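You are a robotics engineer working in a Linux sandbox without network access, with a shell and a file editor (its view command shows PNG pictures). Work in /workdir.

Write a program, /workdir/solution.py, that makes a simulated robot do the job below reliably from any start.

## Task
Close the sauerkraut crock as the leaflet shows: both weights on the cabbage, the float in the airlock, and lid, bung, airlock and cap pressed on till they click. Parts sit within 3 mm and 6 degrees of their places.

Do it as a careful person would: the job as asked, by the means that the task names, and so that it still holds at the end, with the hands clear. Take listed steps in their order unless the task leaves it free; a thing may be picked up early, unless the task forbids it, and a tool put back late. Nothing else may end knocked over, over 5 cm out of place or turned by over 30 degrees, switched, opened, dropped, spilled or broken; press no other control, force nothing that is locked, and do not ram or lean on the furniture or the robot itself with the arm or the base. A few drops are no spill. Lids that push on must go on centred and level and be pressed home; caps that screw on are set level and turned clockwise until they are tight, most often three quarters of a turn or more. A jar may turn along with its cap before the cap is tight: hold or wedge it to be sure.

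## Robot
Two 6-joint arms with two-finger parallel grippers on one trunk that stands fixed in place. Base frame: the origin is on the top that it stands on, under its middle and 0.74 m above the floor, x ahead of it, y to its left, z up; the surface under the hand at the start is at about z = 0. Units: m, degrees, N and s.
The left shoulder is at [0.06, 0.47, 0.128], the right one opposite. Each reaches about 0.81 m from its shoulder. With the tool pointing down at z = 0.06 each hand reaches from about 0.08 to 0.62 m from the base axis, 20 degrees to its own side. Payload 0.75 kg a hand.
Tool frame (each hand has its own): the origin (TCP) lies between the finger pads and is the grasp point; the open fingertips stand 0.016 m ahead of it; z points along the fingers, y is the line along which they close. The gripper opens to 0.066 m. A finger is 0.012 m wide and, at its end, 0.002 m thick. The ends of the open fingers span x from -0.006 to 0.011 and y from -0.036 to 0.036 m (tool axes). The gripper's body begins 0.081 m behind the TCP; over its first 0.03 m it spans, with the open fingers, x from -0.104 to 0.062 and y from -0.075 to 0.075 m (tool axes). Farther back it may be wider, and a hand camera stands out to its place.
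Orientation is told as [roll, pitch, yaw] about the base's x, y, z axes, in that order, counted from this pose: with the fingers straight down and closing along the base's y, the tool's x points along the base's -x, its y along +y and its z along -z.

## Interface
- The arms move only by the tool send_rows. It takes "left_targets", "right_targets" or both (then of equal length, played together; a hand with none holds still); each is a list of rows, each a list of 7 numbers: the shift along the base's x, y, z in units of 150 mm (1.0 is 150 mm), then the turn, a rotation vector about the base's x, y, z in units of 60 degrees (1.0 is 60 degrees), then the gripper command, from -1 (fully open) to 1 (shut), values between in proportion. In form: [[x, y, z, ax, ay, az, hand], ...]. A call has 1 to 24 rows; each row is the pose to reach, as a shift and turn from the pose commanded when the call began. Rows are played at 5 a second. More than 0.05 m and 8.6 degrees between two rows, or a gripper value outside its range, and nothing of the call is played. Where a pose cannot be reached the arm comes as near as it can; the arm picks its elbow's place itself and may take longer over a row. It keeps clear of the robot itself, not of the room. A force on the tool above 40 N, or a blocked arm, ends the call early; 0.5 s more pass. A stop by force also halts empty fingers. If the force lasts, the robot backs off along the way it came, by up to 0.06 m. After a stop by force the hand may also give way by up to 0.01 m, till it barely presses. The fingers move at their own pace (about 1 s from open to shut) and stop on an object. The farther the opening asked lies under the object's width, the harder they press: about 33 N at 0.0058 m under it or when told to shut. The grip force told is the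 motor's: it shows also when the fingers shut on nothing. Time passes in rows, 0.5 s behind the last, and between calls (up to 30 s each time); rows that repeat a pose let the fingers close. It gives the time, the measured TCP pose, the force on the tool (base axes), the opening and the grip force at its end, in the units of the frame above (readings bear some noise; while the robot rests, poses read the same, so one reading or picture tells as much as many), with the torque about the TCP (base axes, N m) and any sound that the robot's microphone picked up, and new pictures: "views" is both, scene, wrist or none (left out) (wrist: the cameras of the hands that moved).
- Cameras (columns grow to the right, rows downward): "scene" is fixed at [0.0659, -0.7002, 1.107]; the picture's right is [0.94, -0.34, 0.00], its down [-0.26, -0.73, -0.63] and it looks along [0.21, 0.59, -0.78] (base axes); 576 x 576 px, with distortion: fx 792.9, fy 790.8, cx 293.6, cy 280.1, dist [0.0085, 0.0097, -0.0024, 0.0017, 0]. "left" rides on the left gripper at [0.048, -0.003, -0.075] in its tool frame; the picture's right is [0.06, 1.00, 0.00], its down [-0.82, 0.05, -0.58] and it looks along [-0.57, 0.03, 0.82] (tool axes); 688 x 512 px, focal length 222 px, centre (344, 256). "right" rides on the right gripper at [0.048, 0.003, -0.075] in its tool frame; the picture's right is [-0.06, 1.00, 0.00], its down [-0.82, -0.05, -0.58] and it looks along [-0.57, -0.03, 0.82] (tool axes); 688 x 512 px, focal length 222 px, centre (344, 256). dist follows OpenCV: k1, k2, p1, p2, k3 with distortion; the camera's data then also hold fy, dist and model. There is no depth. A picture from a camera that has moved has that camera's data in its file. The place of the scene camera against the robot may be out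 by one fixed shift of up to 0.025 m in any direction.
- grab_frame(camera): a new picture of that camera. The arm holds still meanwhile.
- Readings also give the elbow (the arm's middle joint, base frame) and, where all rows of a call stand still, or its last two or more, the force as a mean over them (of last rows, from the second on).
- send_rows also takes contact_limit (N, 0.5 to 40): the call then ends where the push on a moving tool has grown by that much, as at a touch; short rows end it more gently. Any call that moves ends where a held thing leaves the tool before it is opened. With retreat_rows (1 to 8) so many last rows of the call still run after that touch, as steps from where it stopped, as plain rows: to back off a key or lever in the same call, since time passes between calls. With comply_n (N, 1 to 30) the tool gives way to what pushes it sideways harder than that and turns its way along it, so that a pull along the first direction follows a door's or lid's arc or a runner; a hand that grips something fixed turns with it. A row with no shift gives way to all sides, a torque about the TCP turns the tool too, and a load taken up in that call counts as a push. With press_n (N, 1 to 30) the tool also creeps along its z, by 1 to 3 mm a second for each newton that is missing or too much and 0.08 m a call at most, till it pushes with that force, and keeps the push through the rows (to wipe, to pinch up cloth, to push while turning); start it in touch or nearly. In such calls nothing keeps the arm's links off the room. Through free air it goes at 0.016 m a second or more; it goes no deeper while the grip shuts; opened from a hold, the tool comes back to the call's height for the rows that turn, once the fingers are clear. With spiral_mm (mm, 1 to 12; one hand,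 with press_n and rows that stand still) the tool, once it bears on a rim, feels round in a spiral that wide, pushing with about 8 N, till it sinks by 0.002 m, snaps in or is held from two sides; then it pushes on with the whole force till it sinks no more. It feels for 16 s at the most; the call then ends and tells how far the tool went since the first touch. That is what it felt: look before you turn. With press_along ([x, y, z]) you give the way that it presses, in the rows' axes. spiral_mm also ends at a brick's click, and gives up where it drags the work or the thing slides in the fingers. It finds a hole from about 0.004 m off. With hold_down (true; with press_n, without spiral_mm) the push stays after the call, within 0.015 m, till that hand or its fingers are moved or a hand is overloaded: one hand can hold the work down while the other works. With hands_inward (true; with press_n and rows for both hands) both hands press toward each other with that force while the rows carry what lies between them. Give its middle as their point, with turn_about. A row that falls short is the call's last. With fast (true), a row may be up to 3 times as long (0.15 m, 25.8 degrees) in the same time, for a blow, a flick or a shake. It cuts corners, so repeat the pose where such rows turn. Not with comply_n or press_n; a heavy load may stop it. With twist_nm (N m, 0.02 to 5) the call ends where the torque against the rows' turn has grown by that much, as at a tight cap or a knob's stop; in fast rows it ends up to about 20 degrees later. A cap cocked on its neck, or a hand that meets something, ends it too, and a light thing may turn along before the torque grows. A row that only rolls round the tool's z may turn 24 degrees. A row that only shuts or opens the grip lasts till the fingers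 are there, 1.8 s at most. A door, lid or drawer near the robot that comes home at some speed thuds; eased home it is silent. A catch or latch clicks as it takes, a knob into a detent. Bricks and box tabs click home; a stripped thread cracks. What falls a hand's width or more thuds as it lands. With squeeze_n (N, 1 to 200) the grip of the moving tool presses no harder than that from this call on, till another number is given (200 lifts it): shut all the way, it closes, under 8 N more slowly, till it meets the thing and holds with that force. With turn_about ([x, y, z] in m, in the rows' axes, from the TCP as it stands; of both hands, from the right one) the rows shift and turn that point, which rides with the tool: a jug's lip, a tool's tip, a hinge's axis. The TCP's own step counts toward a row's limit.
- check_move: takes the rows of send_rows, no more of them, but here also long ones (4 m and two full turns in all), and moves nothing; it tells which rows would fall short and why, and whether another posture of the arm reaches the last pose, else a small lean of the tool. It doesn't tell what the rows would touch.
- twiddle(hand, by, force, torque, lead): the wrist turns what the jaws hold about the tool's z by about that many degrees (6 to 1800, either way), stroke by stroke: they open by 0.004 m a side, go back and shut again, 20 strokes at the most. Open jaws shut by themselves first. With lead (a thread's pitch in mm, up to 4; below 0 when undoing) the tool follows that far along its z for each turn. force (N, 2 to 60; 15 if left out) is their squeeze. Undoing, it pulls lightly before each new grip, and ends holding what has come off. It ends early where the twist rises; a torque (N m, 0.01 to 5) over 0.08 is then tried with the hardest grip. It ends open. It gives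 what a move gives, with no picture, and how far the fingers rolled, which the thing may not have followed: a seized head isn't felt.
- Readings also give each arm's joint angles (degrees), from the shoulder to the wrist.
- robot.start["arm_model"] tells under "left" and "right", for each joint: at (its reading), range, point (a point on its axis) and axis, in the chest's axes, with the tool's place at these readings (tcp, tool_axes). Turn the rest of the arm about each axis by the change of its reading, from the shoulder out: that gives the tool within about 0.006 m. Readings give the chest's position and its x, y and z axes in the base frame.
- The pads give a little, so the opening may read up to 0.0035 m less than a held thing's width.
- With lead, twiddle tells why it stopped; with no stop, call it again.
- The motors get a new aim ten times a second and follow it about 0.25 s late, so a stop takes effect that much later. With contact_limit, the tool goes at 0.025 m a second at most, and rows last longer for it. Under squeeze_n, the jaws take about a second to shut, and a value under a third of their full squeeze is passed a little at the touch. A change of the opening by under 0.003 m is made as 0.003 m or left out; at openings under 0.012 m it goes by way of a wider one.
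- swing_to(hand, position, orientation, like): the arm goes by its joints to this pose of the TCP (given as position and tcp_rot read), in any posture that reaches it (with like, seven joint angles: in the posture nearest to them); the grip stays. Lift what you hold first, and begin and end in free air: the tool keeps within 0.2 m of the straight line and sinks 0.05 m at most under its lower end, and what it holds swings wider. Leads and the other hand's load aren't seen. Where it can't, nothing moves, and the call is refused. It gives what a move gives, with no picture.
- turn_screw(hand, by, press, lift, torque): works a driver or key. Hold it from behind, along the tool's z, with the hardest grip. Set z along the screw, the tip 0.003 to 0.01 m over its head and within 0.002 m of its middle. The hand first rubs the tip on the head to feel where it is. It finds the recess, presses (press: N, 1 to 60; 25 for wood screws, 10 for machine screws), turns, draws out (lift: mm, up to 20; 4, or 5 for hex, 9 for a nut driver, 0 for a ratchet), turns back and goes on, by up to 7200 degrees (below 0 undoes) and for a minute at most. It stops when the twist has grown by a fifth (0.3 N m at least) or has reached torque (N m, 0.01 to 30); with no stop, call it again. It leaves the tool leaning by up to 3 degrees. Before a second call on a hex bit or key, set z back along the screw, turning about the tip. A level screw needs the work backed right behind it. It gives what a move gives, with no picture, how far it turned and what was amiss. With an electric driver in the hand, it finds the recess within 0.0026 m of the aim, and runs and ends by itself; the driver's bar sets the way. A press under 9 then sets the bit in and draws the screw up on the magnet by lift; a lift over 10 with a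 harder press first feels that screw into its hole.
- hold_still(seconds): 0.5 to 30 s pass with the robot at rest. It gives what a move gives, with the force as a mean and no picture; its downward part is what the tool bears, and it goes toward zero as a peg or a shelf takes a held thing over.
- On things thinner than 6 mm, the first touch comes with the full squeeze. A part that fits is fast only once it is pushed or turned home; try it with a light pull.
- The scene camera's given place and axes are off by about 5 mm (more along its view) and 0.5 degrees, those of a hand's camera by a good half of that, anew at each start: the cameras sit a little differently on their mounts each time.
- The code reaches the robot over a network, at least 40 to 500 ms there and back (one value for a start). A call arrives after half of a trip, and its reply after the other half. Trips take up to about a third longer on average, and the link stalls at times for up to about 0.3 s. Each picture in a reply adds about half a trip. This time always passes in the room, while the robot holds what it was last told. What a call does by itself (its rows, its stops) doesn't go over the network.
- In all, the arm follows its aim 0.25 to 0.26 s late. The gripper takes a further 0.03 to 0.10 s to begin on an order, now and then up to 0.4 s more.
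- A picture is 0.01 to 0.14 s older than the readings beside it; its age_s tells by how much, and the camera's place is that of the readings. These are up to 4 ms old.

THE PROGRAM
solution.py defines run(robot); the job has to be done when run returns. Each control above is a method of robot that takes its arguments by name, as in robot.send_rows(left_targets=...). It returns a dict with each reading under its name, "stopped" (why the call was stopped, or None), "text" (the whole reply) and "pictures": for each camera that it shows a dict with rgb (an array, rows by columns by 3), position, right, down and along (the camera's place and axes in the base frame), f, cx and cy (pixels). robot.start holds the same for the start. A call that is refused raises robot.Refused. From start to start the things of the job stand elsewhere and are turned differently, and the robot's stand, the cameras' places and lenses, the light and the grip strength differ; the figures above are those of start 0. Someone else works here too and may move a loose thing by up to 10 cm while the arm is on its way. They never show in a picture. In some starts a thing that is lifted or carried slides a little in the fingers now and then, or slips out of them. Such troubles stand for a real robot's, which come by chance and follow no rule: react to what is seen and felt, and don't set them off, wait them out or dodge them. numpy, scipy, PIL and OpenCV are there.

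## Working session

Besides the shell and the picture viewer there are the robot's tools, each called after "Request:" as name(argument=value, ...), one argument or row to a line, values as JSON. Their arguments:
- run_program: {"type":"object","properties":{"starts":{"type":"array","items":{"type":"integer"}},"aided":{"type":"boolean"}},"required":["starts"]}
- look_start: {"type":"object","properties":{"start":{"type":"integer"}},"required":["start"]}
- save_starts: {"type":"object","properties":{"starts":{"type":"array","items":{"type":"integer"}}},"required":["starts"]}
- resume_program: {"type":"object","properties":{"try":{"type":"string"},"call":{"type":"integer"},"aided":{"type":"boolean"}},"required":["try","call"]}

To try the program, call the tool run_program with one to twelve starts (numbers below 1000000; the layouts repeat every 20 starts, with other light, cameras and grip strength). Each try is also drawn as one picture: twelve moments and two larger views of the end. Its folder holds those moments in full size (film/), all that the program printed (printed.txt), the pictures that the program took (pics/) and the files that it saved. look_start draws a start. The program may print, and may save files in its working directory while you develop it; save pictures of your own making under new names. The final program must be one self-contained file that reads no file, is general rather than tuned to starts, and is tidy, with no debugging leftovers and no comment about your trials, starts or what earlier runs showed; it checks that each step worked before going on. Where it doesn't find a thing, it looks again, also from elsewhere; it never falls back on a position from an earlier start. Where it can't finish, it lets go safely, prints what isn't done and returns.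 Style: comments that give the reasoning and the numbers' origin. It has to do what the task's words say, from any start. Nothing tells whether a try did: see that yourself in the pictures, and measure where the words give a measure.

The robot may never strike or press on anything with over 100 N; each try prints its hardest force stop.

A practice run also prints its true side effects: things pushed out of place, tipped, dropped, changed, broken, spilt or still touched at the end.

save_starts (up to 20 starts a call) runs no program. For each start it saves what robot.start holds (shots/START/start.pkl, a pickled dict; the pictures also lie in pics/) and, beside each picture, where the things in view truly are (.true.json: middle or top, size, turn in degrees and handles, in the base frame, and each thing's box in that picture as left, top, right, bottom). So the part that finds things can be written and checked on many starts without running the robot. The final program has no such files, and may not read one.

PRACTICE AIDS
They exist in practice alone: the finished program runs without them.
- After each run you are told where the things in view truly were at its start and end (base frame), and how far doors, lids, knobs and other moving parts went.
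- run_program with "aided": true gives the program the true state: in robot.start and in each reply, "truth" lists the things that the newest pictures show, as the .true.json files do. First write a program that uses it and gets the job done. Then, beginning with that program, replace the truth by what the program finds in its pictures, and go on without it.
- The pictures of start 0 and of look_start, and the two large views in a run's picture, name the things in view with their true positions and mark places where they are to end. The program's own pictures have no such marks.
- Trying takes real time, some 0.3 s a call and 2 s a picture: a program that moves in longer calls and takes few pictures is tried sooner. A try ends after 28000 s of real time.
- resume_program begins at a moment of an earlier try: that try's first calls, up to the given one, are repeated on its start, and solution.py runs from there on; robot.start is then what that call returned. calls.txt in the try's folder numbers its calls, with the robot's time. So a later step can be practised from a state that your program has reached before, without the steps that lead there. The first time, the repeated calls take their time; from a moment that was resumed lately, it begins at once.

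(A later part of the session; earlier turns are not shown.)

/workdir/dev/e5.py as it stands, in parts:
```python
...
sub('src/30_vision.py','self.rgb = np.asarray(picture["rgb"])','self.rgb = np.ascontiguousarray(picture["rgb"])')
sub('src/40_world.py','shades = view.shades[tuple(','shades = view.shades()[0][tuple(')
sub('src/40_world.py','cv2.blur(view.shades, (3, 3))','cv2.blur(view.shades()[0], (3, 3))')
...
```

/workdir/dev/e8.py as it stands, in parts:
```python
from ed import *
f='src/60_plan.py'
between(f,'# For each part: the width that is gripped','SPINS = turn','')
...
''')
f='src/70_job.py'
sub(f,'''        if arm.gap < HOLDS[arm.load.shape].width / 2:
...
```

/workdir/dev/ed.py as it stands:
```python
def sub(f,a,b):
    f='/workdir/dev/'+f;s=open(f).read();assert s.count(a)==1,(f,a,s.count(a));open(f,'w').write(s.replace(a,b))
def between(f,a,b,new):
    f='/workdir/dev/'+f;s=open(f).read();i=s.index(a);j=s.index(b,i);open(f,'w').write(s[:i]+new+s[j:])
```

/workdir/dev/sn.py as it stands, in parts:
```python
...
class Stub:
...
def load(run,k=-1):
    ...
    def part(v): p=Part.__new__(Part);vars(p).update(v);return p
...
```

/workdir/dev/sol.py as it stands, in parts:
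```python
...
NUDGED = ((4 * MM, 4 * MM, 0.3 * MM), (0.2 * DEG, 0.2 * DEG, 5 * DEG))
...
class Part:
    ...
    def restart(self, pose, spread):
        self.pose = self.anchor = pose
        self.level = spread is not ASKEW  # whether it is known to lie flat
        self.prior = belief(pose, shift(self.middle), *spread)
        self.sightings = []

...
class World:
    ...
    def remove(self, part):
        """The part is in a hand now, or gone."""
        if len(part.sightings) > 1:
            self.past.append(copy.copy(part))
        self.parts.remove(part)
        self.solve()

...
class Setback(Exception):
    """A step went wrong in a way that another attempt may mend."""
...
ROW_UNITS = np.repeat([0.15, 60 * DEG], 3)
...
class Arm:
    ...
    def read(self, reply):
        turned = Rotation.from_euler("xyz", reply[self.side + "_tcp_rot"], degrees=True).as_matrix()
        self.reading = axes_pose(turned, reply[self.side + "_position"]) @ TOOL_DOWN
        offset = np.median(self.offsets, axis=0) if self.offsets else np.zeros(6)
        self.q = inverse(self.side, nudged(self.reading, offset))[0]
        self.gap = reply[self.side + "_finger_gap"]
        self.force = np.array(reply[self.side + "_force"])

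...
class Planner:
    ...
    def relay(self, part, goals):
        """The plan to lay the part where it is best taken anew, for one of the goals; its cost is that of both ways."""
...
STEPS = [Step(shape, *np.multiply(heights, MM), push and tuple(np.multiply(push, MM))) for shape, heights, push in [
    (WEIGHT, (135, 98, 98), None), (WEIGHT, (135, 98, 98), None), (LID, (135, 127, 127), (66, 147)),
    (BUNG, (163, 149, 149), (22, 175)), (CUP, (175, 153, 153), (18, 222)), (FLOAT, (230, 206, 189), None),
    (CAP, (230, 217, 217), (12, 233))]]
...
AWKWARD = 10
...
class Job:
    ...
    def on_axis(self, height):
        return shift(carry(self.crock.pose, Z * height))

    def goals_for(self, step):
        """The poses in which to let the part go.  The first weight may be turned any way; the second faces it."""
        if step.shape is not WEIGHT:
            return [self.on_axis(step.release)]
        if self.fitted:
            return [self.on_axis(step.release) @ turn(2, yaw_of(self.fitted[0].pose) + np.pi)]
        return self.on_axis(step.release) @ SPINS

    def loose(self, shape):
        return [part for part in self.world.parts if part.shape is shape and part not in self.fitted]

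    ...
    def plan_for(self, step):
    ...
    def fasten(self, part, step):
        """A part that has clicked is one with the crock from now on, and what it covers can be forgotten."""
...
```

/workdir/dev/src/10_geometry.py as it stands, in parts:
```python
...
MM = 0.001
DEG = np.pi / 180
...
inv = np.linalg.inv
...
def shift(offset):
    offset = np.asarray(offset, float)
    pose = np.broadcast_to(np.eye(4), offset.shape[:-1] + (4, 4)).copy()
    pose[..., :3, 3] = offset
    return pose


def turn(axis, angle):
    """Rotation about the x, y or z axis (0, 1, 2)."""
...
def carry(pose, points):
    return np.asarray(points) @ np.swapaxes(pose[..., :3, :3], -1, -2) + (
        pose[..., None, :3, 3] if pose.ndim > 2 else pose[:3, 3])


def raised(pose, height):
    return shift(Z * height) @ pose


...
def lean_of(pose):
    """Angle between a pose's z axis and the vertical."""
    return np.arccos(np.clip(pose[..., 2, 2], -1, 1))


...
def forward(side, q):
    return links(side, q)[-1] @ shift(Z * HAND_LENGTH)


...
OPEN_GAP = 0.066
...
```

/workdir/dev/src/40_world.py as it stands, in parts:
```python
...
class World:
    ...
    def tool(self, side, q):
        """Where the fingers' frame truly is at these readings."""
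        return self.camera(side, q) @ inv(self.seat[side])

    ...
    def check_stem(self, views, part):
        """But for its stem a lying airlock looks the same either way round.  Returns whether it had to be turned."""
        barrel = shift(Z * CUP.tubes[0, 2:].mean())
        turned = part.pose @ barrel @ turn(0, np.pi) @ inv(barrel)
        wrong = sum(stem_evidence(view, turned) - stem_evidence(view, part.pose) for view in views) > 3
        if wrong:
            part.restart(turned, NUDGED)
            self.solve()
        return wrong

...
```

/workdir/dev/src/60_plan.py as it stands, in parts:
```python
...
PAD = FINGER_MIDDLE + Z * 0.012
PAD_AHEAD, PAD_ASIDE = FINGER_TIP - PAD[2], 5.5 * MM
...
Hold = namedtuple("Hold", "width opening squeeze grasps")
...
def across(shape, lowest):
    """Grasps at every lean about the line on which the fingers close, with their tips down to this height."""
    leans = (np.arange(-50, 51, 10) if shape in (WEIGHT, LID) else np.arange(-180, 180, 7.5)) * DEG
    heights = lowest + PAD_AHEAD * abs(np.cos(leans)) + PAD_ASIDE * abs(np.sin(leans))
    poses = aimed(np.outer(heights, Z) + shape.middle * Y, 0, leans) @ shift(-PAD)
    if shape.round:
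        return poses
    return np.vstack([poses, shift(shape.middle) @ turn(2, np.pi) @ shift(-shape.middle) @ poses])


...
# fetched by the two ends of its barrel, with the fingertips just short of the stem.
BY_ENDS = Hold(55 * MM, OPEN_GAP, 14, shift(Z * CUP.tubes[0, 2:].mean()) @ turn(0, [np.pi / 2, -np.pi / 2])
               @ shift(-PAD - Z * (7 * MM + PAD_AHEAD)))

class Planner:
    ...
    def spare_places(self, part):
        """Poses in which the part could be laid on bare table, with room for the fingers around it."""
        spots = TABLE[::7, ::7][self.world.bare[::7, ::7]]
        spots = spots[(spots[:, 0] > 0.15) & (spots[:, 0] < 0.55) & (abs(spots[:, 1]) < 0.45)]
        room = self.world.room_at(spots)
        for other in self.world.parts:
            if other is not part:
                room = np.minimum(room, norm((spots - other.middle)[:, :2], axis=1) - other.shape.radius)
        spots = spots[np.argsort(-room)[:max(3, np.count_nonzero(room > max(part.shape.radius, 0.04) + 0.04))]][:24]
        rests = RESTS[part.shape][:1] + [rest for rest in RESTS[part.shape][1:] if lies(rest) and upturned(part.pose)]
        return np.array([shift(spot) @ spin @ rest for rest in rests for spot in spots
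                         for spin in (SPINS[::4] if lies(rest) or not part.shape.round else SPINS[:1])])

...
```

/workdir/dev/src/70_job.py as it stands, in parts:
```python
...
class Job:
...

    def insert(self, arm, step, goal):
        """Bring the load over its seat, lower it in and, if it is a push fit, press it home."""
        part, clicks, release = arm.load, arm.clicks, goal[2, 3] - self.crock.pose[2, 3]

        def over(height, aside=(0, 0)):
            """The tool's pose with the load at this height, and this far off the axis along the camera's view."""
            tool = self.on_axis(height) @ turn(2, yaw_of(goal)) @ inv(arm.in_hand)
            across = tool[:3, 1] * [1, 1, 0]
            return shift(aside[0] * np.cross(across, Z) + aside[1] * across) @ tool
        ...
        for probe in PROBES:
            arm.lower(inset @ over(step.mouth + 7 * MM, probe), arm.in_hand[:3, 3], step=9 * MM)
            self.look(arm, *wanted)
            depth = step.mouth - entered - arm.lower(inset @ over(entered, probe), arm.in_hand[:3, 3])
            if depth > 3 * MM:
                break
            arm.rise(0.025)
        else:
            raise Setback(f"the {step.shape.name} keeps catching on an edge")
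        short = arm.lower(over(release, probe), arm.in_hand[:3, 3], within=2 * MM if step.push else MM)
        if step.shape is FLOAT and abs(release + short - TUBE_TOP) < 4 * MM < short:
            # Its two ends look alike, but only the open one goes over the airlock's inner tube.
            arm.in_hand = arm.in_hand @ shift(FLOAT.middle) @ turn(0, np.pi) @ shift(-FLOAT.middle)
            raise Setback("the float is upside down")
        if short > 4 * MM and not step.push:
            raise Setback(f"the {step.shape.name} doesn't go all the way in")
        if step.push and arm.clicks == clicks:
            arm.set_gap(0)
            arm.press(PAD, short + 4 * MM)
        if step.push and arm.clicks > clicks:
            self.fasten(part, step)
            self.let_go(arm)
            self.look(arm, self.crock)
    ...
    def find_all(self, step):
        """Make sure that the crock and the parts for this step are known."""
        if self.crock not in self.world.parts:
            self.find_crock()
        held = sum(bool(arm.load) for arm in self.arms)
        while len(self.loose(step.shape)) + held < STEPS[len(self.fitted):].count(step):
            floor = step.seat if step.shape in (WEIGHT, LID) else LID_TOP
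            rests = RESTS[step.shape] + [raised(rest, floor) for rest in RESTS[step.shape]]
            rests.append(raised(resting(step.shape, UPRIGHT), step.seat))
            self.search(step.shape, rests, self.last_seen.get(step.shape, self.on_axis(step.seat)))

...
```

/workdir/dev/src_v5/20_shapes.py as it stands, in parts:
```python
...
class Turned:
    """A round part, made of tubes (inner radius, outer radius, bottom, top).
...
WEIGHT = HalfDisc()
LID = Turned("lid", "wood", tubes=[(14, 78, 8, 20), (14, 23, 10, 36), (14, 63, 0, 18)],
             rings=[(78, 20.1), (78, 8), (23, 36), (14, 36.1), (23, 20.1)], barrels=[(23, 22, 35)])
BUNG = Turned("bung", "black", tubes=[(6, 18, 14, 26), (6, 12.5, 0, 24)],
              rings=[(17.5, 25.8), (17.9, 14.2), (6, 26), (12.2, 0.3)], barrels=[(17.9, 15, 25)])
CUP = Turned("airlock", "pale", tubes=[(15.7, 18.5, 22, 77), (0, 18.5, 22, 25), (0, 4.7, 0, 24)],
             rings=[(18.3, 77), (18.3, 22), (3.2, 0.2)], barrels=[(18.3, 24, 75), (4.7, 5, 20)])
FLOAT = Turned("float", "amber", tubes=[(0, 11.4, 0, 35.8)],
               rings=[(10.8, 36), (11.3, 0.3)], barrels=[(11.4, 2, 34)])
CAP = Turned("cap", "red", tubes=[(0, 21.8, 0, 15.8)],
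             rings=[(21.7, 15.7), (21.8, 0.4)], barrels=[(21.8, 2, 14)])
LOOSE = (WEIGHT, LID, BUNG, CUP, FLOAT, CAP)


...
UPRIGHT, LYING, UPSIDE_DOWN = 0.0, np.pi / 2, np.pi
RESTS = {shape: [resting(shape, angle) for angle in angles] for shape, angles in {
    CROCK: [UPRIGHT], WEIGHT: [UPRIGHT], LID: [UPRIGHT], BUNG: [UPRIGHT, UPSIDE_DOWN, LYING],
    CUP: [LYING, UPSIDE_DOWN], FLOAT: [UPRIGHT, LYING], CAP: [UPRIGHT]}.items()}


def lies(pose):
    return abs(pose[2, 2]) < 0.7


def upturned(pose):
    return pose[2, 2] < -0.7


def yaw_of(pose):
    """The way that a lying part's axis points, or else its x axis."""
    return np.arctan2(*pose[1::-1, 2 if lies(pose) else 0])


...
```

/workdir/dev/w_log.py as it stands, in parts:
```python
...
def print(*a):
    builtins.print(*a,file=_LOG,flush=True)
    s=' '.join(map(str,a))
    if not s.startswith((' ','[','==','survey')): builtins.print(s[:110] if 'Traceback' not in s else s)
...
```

```bash
cd /workdir/dev; cat src/30_vision.py
```

```text
# ---------------------------------------------------------------------------
# Seeing.  Colour proposes a part; its model's edges, fitted to the picture,
# tell whether it is one and where it is, to a fraction of a pixel.
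# ---------------------------------------------------------------------------
# Colours as ranges of log(R/G), log(G/B) and log brightness, each less the
# table's, which takes out the camera's colour cast and exposure.
COLOURS = {"table": ((-0.045, 0.055), (-0.075, 0.08), (-0.75, 0.45)),
           "green": ((-0.25, -0.055), (0.0, 0.5), (-0.7, 1)),
           "wood": ((0.055, 0.17), (0.07, 0.45), (-0.6, 1)),
           "clay": ((0.17, 0.46), (-0.05, 0.42), (-1.6, 0.3)),
           "amber": ((0.05, 0.5), (0.5, 4), (-1.5, 1)),
           "red": ((0.42, 3), (-0.5, 0.45), (-2, 0.5)),
           "black": ((-0.3, 0.1), (-0.5, 0.1), (-4, -0.62)),
           "pale": ((-0.4, -0.04), (-0.6, -0.07), (-0.45, 1.5))}
# The outline of a finger and its carriage, as (x, outwards from the pad, z).
FINGER_HULL = [(-0.002, 0, 0.0165), (0.0098, 0, 0.0165), (0.0155, 0.0145, -0.015), (-0.029, 0.007, -0.06),
               (0.031, 0.006, -0.057), (0.031, 0.027, -0.055), (-0.025, 0.007, -0.082), (-0.025, 0.03, -0.082),
               (0.02, 0.007, -0.074), (0.02, 0.03, -0.074)]

# pose is the best guess; unbiased is what the picture alone says, as sure as its
# information matrix; support is the share of the edge points in sight (seen) that fit.
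Fit = namedtuple("Fit", "pose unbiased information support seen")


class View:
    """One picture of a hand camera.  pose is the camera's, by the latest calibration."""

    def __init__(self, side, picture, gap):
        self.side, self.gap = side, gap
        self.rgb = np.ascontiguousarray(picture["rgb"])
        self.focal = picture["f"]
        self.centre = np.array([picture["cx"], picture["cy"]]) - 0.5
        self.size = np.array(self.rgb.shape[1::-1])
        self.pose = axes_pose(np.array([picture[key] for key in ("right", "down", "along")]).T, picture["position"])
        self.read_tool = self.pose @ inv(CAMERA_MOUNT[side])
        self.q = inverse(side, self.read_tool)[0]
        self.tool = self.read_tool
        self.tint = np.zeros(3, np.float32)
        self.masked = np.zeros(self.rgb.shape[:2], bool)
        self.carried = []  # (shape, pose) of what the hands hold

    def mask_robot(self, centres, radii):
        """Leave out this hand's fingers, and the balls that fill the other arm."""
        mask = self.silhouette(on_fingers(FINGER_HULL, self.gap), self.tool).astype(np.uint8)
        mask[-50:] = 1  # the rail that the fingers run on
        for pixel, depth, radius in zip(*self.project(centres), radii):
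            if depth > 1.5 * radius and norm(pixel - self.centre) < 600:
                cv2.circle(mask, pixel.astype(int), int(1.3 * self.focal * radius / depth), 1, -1)
        self.masked = cv2.dilate(mask, np.ones((7, 7))) > 0

    def project(self, points, pose=np.eye(4)):
        """Pixels and depths of points given in the frame at this pose."""
        local = carry(inv(self.pose) @ pose, points)
        return local[..., :2] / np.maximum(local[..., 2:], 2 * MM) * self.focal + self.centre, local[..., 2]

    def rays(self, pixels):
        flat = (np.asarray(pixels, float) - self.centre) / self.focal
        return np.concatenate([flat, np.ones(flat.shape[:-1] + (1,))], -1) @ self.pose[:3, :3].T

    def on_level(self, pixels, height):
        """Where the rays through these pixels meet a level plane (far off, if they don't)."""
        rays = self.rays(pixels)
        return self.pose[:3, 3] + rays * ((height - self.pose[2, 3]) / np.minimum(rays[..., 2:], -0.02))

    def sample(self, layer, pixels, outside):
        """Values of a picture-sized array at these pixels."""
        index = np.rint(pixels).astype(int)
        inside = ((index >= 3) & (index < self.size - 3)).all(-1)
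        index = np.clip(index, 0, self.size - 1)
        values = layer[index[..., 1], index[..., 0]]
        values[~inside] = outside
        return values

    def shades(self):
        """The picture in the terms of COLOURS, and for each channel where it is at its ceiling."""
        smooth = cv2.GaussianBlur(self.rgb.astype(np.float32), (0, 0), 1.0)
        logs = np.log(smooth + 4)
        return np.dstack([logs[..., 0] - logs[..., 1], logs[..., 1] - logs[..., 2], logs.mean(2)]), smooth > 247

    def coloured(self, colour):
        low, high = np.array(COLOURS[colour]).T + self.tint
        shades, glare = self.shades()
        if colour in ("wood", "amber"):
            # These are brighter than the table, and glare cuts off their red first, then their green.
            shades = np.where(glare & [True, True, False], np.clip(low, shades, shades + 0.3), shades)
        return ((shades >= low) & (shades <= high)).all(-1) & ~self.masked

    def silhouette(self, pieces, pose):
        mask = np.zeros(self.rgb.shape[:2], np.uint8)
        for piece in pieces:
            pixels, depth = self.project(piece, pose)
            if (depth > 0).sum() > 2:
                corners = np.rint(np.clip(pixels[depth > 0], -4000, 4000) * 8).astype(np.int32)
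                cv2.fillConvexPoly(mask, cv2.convexHull(corners), 1, shift=3)
        return mask > 0

    def hidden(self, points, things):
        """Which of these points lie behind one of the things, given as (shape, pose)."""
        rays = self.pose[:3, 3] - points
        length = norm(rays, axis=1, keepdims=True)
        steps = np.r_[np.arange(0.7, 10, 1.0), np.arange(10, 330, 3.0)] * MM
        samples = points[:, None] + (rays / length)[:, None] * np.minimum(steps, length)[..., None]
        hidden = np.zeros(len(points), bool)
        for shape, pose in things:
            local = carry(inv(pose), samples)
            near = (abs(local - shape.middle) < max(shape.radius, shape.height / 2) + 2 * MM).all(-1)
            hidden[np.nonzero(near)[0][shape.distance(local[near]) < -0.35 * MM]] = True
        return hidden

    def visible_edges(self, shape, pose, others):
        """Model points in sight, their pixels and their steps along the edge in pixels."""
        points, steps = shape.edges(carry(inv(pose), self.pose[:3, 3]))
        pixels, depth = self.project(points, pose)
        # The camera is between the fingers, so they never hide what is held between them.
        held = (abs(carry(inv(self.tool) @ pose, points)[:, 1] - FINGER_MIDDLE[1]) < self.gap / 2 + 2 * MM) & (depth < 0.14)
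        keep = (depth > 0.02) & (held | ~self.sample(self.masked, pixels, True)) & (abs(pixels - self.centre) < self.centre - 3).all(1)
        if others is not None:
            keep[keep] = ~self.hidden(carry(pose, points[keep]), [(shape, pose), *others])
        along = self.project(points + steps * 0.01, pose)[0] - pixels
        return points[keep], pixels[keep], along[keep] * 100

    def in_sight(self, shape, pose, others):
        """The length of a thing's edges that shows, in pixels."""
        return norm(self.visible_edges(shape, pose, others)[2], axis=1).sum()

    def profiles(self, pixels, tangents, reach):
        """Offsets across each edge, half a pixel apart, and the colour contrast at each."""
        normals = tangents[:, ::-1] * [-1, 1]
        offsets = np.arange(-reach - 3, reach + 3.1, 0.5)
        total = 0
        for along in (-1, 0, 1):
            at = (pixels + along * tangents)[:, None] + offsets[:, None] * normals[:, None]
            total = total + cv2.remap(self.rgb, at.astype(np.float32), None, cv2.INTER_LINEAR,
                                      borderMode=cv2.BORDER_REPLICATE).astype(np.float32)
        return offsets, norm(ndimage.gaussian_filter1d(total / 3, 1.2, axis=1, order=1), axis=2) * 2

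    def nearest_edges(self, pixels, tangents, reach):
        """Offset to the best edge across each model point, and whether it stands out of the grain."""
        offsets, contrast = self.profiles(pixels, tangents, reach)
        middle = contrast[:, 1:-1]
        peak = (middle >= contrast[:, 2:]) & (middle > contrast[:, :-2]) & (abs(offsets[1:-1]) <= reach)
        merit = np.minimum(middle, 25) * peak * np.exp(-0.5 * (offsets[1:-1] / (0.6 * reach)) ** 2)
        best, rows = merit.argmax(1) + 1, np.arange(len(pixels))
        before, top, after = (contrast[rows, best + k] for k in (-1, 0, 1))
        vertex = 0.25 * (before - after) / np.minimum(before - 2 * top + after, -1e-6)
        return offsets[best] + np.clip(vertex, -0.5, 0.5), (top > 5) & peak[rows, best - 1]

    def best_slide(self, pixels, tangents, reach):
        """The shift of the whole model that lays it on the most contrast, as offsets across its edges."""
        offsets, contrast = self.profiles(pixels, tangents, reach)
        contrast = ndimage.gaussian_filter1d(np.minimum(contrast, 15), 1.5, axis=1)
        grid = np.arange(-reach, reach + 0.1, 1.0)
        slides = np.stack(np.meshgrid(grid, grid), -1).reshape(-1, 2)
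        slides = slides[norm(slides, axis=1) <= reach]
        across = slides @ (tangents[:, ::-1] * [-1, 1]).T
        merit = contrast[np.arange(len(pixels)), np.rint((across - offsets[0]) * 2).astype(int)].mean(1)
        return across[(merit * (1 - 0.15 * (norm(slides, axis=1) / reach) ** 2)).argmax()]


def belief(pose, frame, shifts, turns):
    """Information matrix, in the part's frame, for these spreads along the axes of another frame."""
    local = inv(frame) @ pose
    change = np.kron(np.eye(2), local[:3, :3])
    change[:3, 3:] = np.cross(local[:3, 3], local[:3, :3].T).T
    return change.T @ np.diag(1 / np.r_[np.ones(3) * shifts, np.ones(3) * turns] ** 2) @ change


VAGUE = belief(np.eye(4), np.eye(4), 0.02, 10 * DEG)


def fit(view, shape, guess, prior, others=(), slide=0):
    """The pose near the guess at which the shape's edges lie on the picture's; None if out of sight.

    slide is how many pixels the guess may be off.  others are the things that may hide the shape."""
    pose = guess
    for reach in ([slide] if slide else []) + [5, 3.5, 2.5, 2]:
        points, pixels, steps = view.visible_edges(shape, pose, others)
        if len(points) < 12:
            return None
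        spacing = norm(steps, axis=1) + 1e-9
        tangents = steps / spacing[:, None]
        if slide:
            offsets, found = view.best_slide(pixels, tangents, int(reach)), np.ones(len(points), bool)
            slide, reach = 0, 1000
        else:
            offsets, found = view.nearest_edges(pixels, tangents, reach)
        normals = tangents[:, ::-1] * [-1, 1]
        targets = pixels + offsets[:, None] * normals
        # An edge is placed to about 0.4 px; points under 3 px apart share that error.
        share = np.minimum(spacing / 3, 1)
        for _ in range(3):
            pixels, depth = view.project(points, pose)
            misses = ((pixels - targets) * normals).sum(1)
            pull = np.c_[normals * view.focal, -(normals * (pixels - view.centre)).sum(1)] / depth[:, None]
            pull = pull @ view.pose[:3, :3].T @ pose[:3, :3]
            rows = np.c_[pull, np.cross(points, pull) * [1, 1, not shape.round]]
            weights = found * share / 0.4**2 / (1 + (misses / (reach / 4)) ** 2)
            information = rows.T @ (rows * weights[:, None])
            gradient = rows.T @ (weights * misses)
            unbiased = pose @ from_twist(-np.linalg.solve(information + VAGUE, gradient))
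            pose = pose @ from_twist(-np.linalg.solve(information + prior,
                                                      gradient + prior @ to_twist(inv(guess) @ pose)))
    return Fit(pose, unbiased, information, np.average(found & (abs(misses) < 1), weights=share), share.sum())


def painted(view, shape, pose):
    """Where a part's own colour should show.  For the crock that is the cabbage seen through its mouth."""
    if shape is CROCK:
        mouth, cabbage = (view.silhouette([arc(64 * MM, height)[0]], pose) for height in (RIM, CABBAGE))
        return mouth & cabbage & ~view.masked
    return view.silhouette(shape.pieces, pose) & ~view.masked


def centred(view, shape, pose, pixel, height):
    """The pose slid sideways until the middle of what shows of it, at about this height, is at the pixel."""
    moments = cv2.moments(painted(view, shape, pose).astype(np.uint8))
    if not moments["m00"]:
        return pose
    middle = np.array([moments["m10"], moments["m01"]]) / moments["m00"]
    return shift((view.on_level(pixel, height) - view.on_level(middle, height)) * [1, 1, 0]) @ pose


def stem_evidence(view, pose):
    """Pale points less other points where the airlock's stem would stick out, if it lay at this pose."""
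    pixels = view.project(np.outer(np.arange(4, 19) * MM, Z), pose)[0]
    covered = cv2.dilate(view.silhouette(CUP.pieces[:1], pose).astype(np.uint8), np.ones((5, 5))) > 0
    free = ~view.sample(covered | view.masked, pixels, True)
    return (2 * view.sample(view.coloured(CUP.colour), pixels, False) - 1)[free].sum()


def overlap(first, second):
    return np.count_nonzero(first & second) / max(np.count_nonzero(first | second), 1)


def on_table(points):
    """Within the arms' reach and ahead of the robot."""
    return (points[..., 0] > -0.02) & (points[..., 0] < 0.85) & (abs(points[..., 1]) < 0.66)


def detect(view, shape, rests, others, slack):
    """The parts of this shape that the picture shows, as (merit, Fit), the best first.

    slack is how far the camera may be from its calibrated pose, as (shift, turn)."""
    mask = view.coloured(shape.colour)
    if shape is CROCK:
        mask |= view.coloured(WEIGHT.colour)  # the weights may cover the cabbage
    mask = cv2.morphologyEx(mask.astype(np.uint8), cv2.MORPH_CLOSE, np.ones((3, 3)))
    count, labels, stats, centroids = cv2.connectedComponentsWithStats(mask)
    finds = []
    for label in np.flatnonzero(stats[1:, cv2.CC_STAT_AREA] > 50) + 1:
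        blob = ndimage.binary_fill_holes(labels == label) if shape in (LID, CUP, BUNG) else labels == label
        tries = []
        for rest in rests:
            height = (RIM + CABBAGE) / 2 if shape is CROCK else carry(rest, shape.middle)[2]
            place = view.on_level(centroids[label], height) * [1, 1, 0]
            if not on_table(place) or norm(place - view.pose[:3, 3]) > 0.62:
                continue
            if not 0.3 < blob.sum() / max(painted(view, shape, shift(place) @ rest).sum(), 1) < 2:
                continue
            yaws = [0] if shape.round and abs(rest[2, 2]) > 0.99 else np.arange(0, 360, 12) * DEG
            poses = [centred(view, shape, pose, centroids[label], height)
                     for pose in shift(place) @ turn(2, yaws) @ rest]
            merits = np.array([overlap(blob, painted(view, shape, pose)) for pose in poses])
            # The best turn and its opposite: an outline hardly tells them apart.
            tries += [poses[(merits.argmax() + k) % len(yaws)] for k in {0, len(yaws) // 2}
                      if merits.max() > 0.4]
        results = []
        for guess in tries:
            prior = belief(guess, shift(carry(guess, shape.middle)), (0.03, 0.03, slack[0]), (slack[1], slack[1], 0.3))
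            result = fit(view, shape, guess, prior, others, slide=4 + 0.2 * np.sqrt(blob.sum()))
            if result and result.seen > 12:
                match = overlap(blob, painted(view, shape, result.pose))
                if match > 0.62 and result.support > 0.5:
                    results.append((match + result.support, result))
        if results:
            finds.append(max(results, key=lambda each: each[0]))
    return sorted(finds, key=lambda each: -each[0])
```

```bash
cd /workdir/dev; python3 - <<'E'
from ed import *
f='src/20_shapes.py'
sub(f,'''CUP: [LYING, UPSIDE_DOWN], FLOAT: [UPRIGHT, LYING], CAP: [UPRIGHT]}.items()}
''','''CUP: [LYING, UPSIDE_DOWN], FLOAT: [UPRIGHT, UPSIDE_DOWN, LYING], CAP: [UPRIGHT, UPSIDE_DOWN, LYING]}.items()}
# These have the same outline either way up; only trying them on tells which end is open.
ALIKE_AT_BOTH_ENDS = (FLOAT, CAP)
''')
sub(f,"LOOSE = (WEIGHT, LID, BUNG, CUP, FLOAT, CAP)\n","")
sub(f,'''def yaw_of(pose):''','''def end_for_end(pose, pivot):
    """The pose turned over about a point of the part."""
    return pose @ shift(pivot) @ turn(0, np.pi) @ shift(-pivot)


def yaw_of(pose):''')
f='src/40_world.py'
sub(f,'''        barrel = shift(Z * CUP.tubes[0, 2:].mean())
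        turned = part.pose @ barrel @ turn(0, np.pi) @ inv(barrel)
''','''        turned = end_for_end(part.pose, BARREL)
''')
f='src/20_shapes.py'
sub(f,'''FLOAT = Turned(''','''BARREL = Z * CUP.tubes[0, 2:].mean()  # the middle of the airlock's wide part
FLOAT = Turned(''')
f='src/60_plan.py'
sub(f,'''BY_ENDS = Hold(55 * MM, OPEN_GAP, 14, shift(Z * CUP.tubes[0, 2:].mean()) @ turn(0, [np.pi / 2, -np.pi / 2])
               @ shift(-PAD - Z * (7 * MM + PAD_AHEAD)))''','''BY_ENDS = Hold(55 * MM, OPEN_GAP, 14,
               shift(BARREL) @ turn(0, [np.pi / 2, -np.pi / 2]) @ shift(-PAD - Z * (7 * MM + PAD_AHEAD)))''')
sub(f,'''    heights = lowest + PAD_AHEAD * abs(np.cos(leans)) + PAD_ASIDE * abs(np.sin(leans))
''','''    corner = PAD_AHEAD * abs(np.cos(leans)) + PAD_ASIDE * abs(np.sin(leans))
    # Taken from below, a part stands on its top, and the tips have to stay off the table.
    heights = np.minimum(lowest + corner, np.where(abs(leans) > np.pi / 2, shape.height - 3 * MM - corner, np.inf))
''')
sub(f,'''        rests = RESTS[part.shape][:1] + [rest for rest in RESTS[part.shape][1:] if lies(rest) and upturned(part.pose)]
''','''        # One that is upside down takes two moves to right, and lies on its side between them.
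        rests = RESTS[part.shape] if upturned(part.pose) else RESTS[part.shape][:1]
''')
f='src/70_job.py'
sub(f,'''        else:
            raise Setback(f"the {step.shape.name} keeps catching on an edge")
''','''        else:
            raise self.wrong_end(arm) if step.shape is CAP else Setback(f"the {step.shape.name} keeps catching on an edge")
''')
sub(f,'''            # Its two ends look alike, but only the open one goes over the airlock's inner tube.
            arm.in_hand = arm.in_hand @ shift(FLOAT.middle) @ turn(0, np.pi) @ shift(-FLOAT.middle)
            raise Setback("the float is upside down")
''','''            raise self.wrong_end(arm)  # only the open end goes over the airlock's inner tube
''')
sub(f,'''    def insert(self, arm, step, goal):''','''    def wrong_end(self, arm):
        """Note that the load's closed end is down, and return the setback that this is."""
        arm.in_hand = end_for_end(arm.in_hand, arm.load.shape.middle)
        arm.load.pose = arm.tool @ arm.in_hand
        return Setback(f"the {arm.load.shape.name} is upside down")

    def insert(self, arm, step, goal):''')
sub(f,'''            rests = RESTS[step.shape] + [raised(rest, floor) for rest in RESTS[step.shape]]
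''','''            rests = [raised(rest, height) for height in (0, floor) for rest in RESTS[step.shape]
                     if not (upturned(rest) and step.shape in ALIKE_AT_BOTH_ENDS)]
''')
E
grep -n "LOOSE" src/*.py tl.py w_log.py; cat tl.py | head -30; cat > w_drop.py <<'E'

# ---- practice only: let the load go at a random moment of the carry
_rng=np.random.default_rng(int(time.time()*1e3)%2**31);DROP={'row':None,'n':{}}
P_DROP={WEIGHT:.3,LID:.35,BUNG:.7,CUP:.6,FLOAT:.7,CAP:.7}
_take2=Job.take
def take2(self,plan):
    DROP['row']=None;_take2(self,plan);sh=plan.part.shape
    if DROP['n'].get(sh,0)<1 and _rng.random()<P_DROP[sh]: DROP['row']=int(_rng.integers(1,38))
Job.take=take2
_send2=Arm.send
def send2(self,aims,**o):
    if not self.load or DROP['row'] is None or sys._getframe(1).f_code.co_name!='follow': return _send2(self,aims,**o)
    k=DROP['row']
    if k+3>len(aims): DROP['row']=max(0,k-len(aims));return _send2(self,aims,**o)
    DROP['row']=None;sh=self.load.shape;DROP['n'][sh]=DROP['n'].get(sh,0)+1
    j=max(0,k-20);r=_send2(self,aims[:j],**o) if j else None
    if r: return r
    batch=np.array(aims[j:k+3]);rows=between(forward(self.side,self.aim),forward(self.side,batch))/ROW_UNITS
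    g=np.ones(len(rows));g[-3:]=max(-1,1-2*(self.width+.012)/OPEN_GAP)
    g[-5:-3]=g[-1] if len(g)>4 else 1
    rep=self.robot.send_rows(**{self.side+'_targets':np.c_[rows,g].tolist()},views='none');self.read(rep);self.aim=self.q if rep['stopped'] else batch[-1]
    self.grip=float(g[-1]);_send2(self,[self.aim]*5);self.grip=1.;_send2(self,[self.aim]*6)
    print('DROP',sh.name,'at',np.round(carry(self.tool@self.in_hand,sh.middle)*1e3),'tilt',round(lean_of(self.tool@self.in_hand)/DEG))
    return 'the held thing left the tool'
Arm.send=send2
E
cat build.sh
```

```text
from sol import *
import sol,pickle,json,time,eng,glob,sys
from mont import mont
np.set_printoptions(precision=2,suppress=True,linewidth=200)
NM={CROCK:'sauerkraut crock',WEIGHT:'crock weight',LID:'crock lid',BUNG:'rubber bung',CUP:'airlock cup',FLOAT:'airlock float',CAP:'airlock cap'}
def centre(shape,pose): return carry(pose,[0,.0315,.0153]) if shape is WEIGHT else carry(pose,shape.middle)
def terr(shape,pose,truth):
    c=centre(shape,pose);T=[np.array(t['centre']) for t in truth if t['name']==NM[shape]]
    return min((c-t for t in T),key=norm)*1e3 if T else np.full(3,np.nan)
def draw(view,things,scale=1,others=()):
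    im=cv2.resize(view.rgb[...,::-1],None,fx=scale,fy=scale,interpolation=cv2.INTER_CUBIC)
    for sh,p in things:
        _,px,_=view.visible_edges(sh,p,[t for t in things if t[1] is not p])
        for x,y in (px+.5)*scale-.5: cv2.circle(im,(int(round(x)),int(round(y))),0 if scale<2 else 1,(255,0,255),-1)
    return np.ascontiguousarray(im[::-1,::-1])
#!/bin/bash
cd /workdir/dev; cat src/*.py > sol.py
if [ "$1" = final ]; then cp sol.py ../solution.py; elif [ -n "$1" ]; then cat sol.py "$@" > ../solution.py; fi
```

```bash
cd /workdir/dev; ./build.sh; cat > u1.py <<'E'
from sn import *
W=pickle.load(open('/workdir/tmp/walls.pkl','rb'))
for k in (4,13,0):
    job=load(f'S{k:02d}');w=job.world;w.walls=W[k];w.solve=lambda:None
    for step in STEPS:
        part=job.loose(step.shape)[0]
        if step.shape in (BUNG,FLOAT,CAP,CUP):
            p0=part.pose
            for rest in RESTS[step.shape][1:]:
                part.pose=shift(part.middle*[1,1,0])@turn(2,1.)@rest;s=f'{k} {step.shape.name} {"lying" if lies(rest) else "upturned"}:';t=time.time()
                for _ in range(3):
                    plan=job.plan_for(step);relay=job.planner.relay(part,job.goals_for(step)) if plan.cost>AWKWARD else plan
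                    s+=f' {plan.cost:.1f}'
                    if relay.cost<plan.cost: s+=f'/{relay.cost:.1f} tilt {lean_of(relay.goal)/DEG:.0f} ->';part.pose=relay.goal
                    else: break
                print(s,round(time.time()-t),'s');part.pose=p0
        if step.push: job.fasten(part,step);w.parts.remove(part)
        else: part.restart(job.on_axis(step.seat)@turn(2,np.pi*len(job.fitted)),NUDGED);job.fitted.append(part)
E
python3 u1.py
```

```text
4 bung upturned: inf/9.1 tilt 90 -> 3.1 12 s
4 bung lying: 33.4 3 s
4 airlock upturned: inf/5.6 tilt 90 -> 1.8 9 s
4 float upturned: inf/12.6 tilt 90 -> 4.8 11 s
4 float lying: inf 3 s
4 cap upturned: inf/9.3 tilt 90 -> 2.8 12 s
4 cap lying: 13.1 3 s
13 bung upturned: inf/8.8 tilt 90 -> 4.1 11 s
13 bung lying: 4.8 0 s
13 airlock upturned: inf/6.5 tilt 90 -> 3.0 9 s
13 float upturned: inf/11.0 tilt 90 -> 5.3 11 s
13 float lying: inf 3 s
13 cap upturned: inf/9.2 tilt 90 -> 3.1 11 s
13 cap lying: 5.7 0 s
0 bung upturned: inf/7.8 tilt 90 -> 3.3 12 s
0 bung lying: 3.3 0 s
0 airlock upturned: inf/6.3 tilt 90 -> 3.0 9 s
0 float upturned: inf/9.8 tilt 90 -> 4.3 11 s
0 float lying: 4.4 0 s
0 cap upturned: inf/8.8 tilt 90 -> 2.8 12 s
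0 cap lying: inf 3 s
```

```bash
cd /workdir/dev; python3 - <<'E'
from ed import *
f='src/60_plan.py'
sub(f,'''        # One that is upside down takes two moves to right, and lies on its side between them.
        rests = RESTS[part.shape] if upturned(part.pose) else RESTS[part.shape][:1]
''','''        # A part that has tipped over may take several moves to right; none of them tips it further.
        usual, *fallen = RESTS[part.shape]
        rests = [usual] + [rest for rest in fallen if lean_of(rest) < lean_of(part.pose) + 45 * DEG]
''')
E
./build.sh; python3 u1.py; ./build.sh w_log.py w_drop.py
```

```text
4 bung upturned: inf/9.1 tilt 90 -> 3.1 13 s
4 bung lying: 33.4/3.6 tilt 90 -> 2.9 10 s
4 airlock upturned: inf/5.6 tilt 90 -> 1.8 9 s
4 float upturned: inf/12.6 tilt 90 -> 4.8 13 s
4 float lying: inf/6.5 tilt 90 -> 4.7 10 s
4 cap upturned: inf/9.3 tilt 90 -> 2.8 11 s
4 cap lying: 13.1/11.6 tilt 90 -> 3.1 9 s
13 bung upturned: inf/8.8 tilt 90 -> 4.1 12 s
13 bung lying: 4.8 0 s
13 airlock upturned: inf/6.5 tilt 90 -> 3.0 9 s
13 float upturned: inf/11.0 tilt 90 -> 5.3 12 s
13 float lying: inf/8.3 tilt 90 -> 4.9 10 s
13 cap upturned: inf/9.2 tilt 90 -> 3.1 12 s
13 cap lying: 5.7 0 s
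0 bung upturned: inf/7.8 tilt 90 -> 3.3 13 s
0 bung lying: 3.3 0 s
0 airlock upturned: inf/6.3 tilt 90 -> 3.0 10 s
0 float upturned: inf/9.8 tilt 90 -> 4.3 12 s
0 float lying: 4.4 0 s
0 cap upturned: inf/8.8 tilt 90 -> 2.8 12 s
0 cap lying: inf/14.3 tilt 90 -> 3.6 10 s
```

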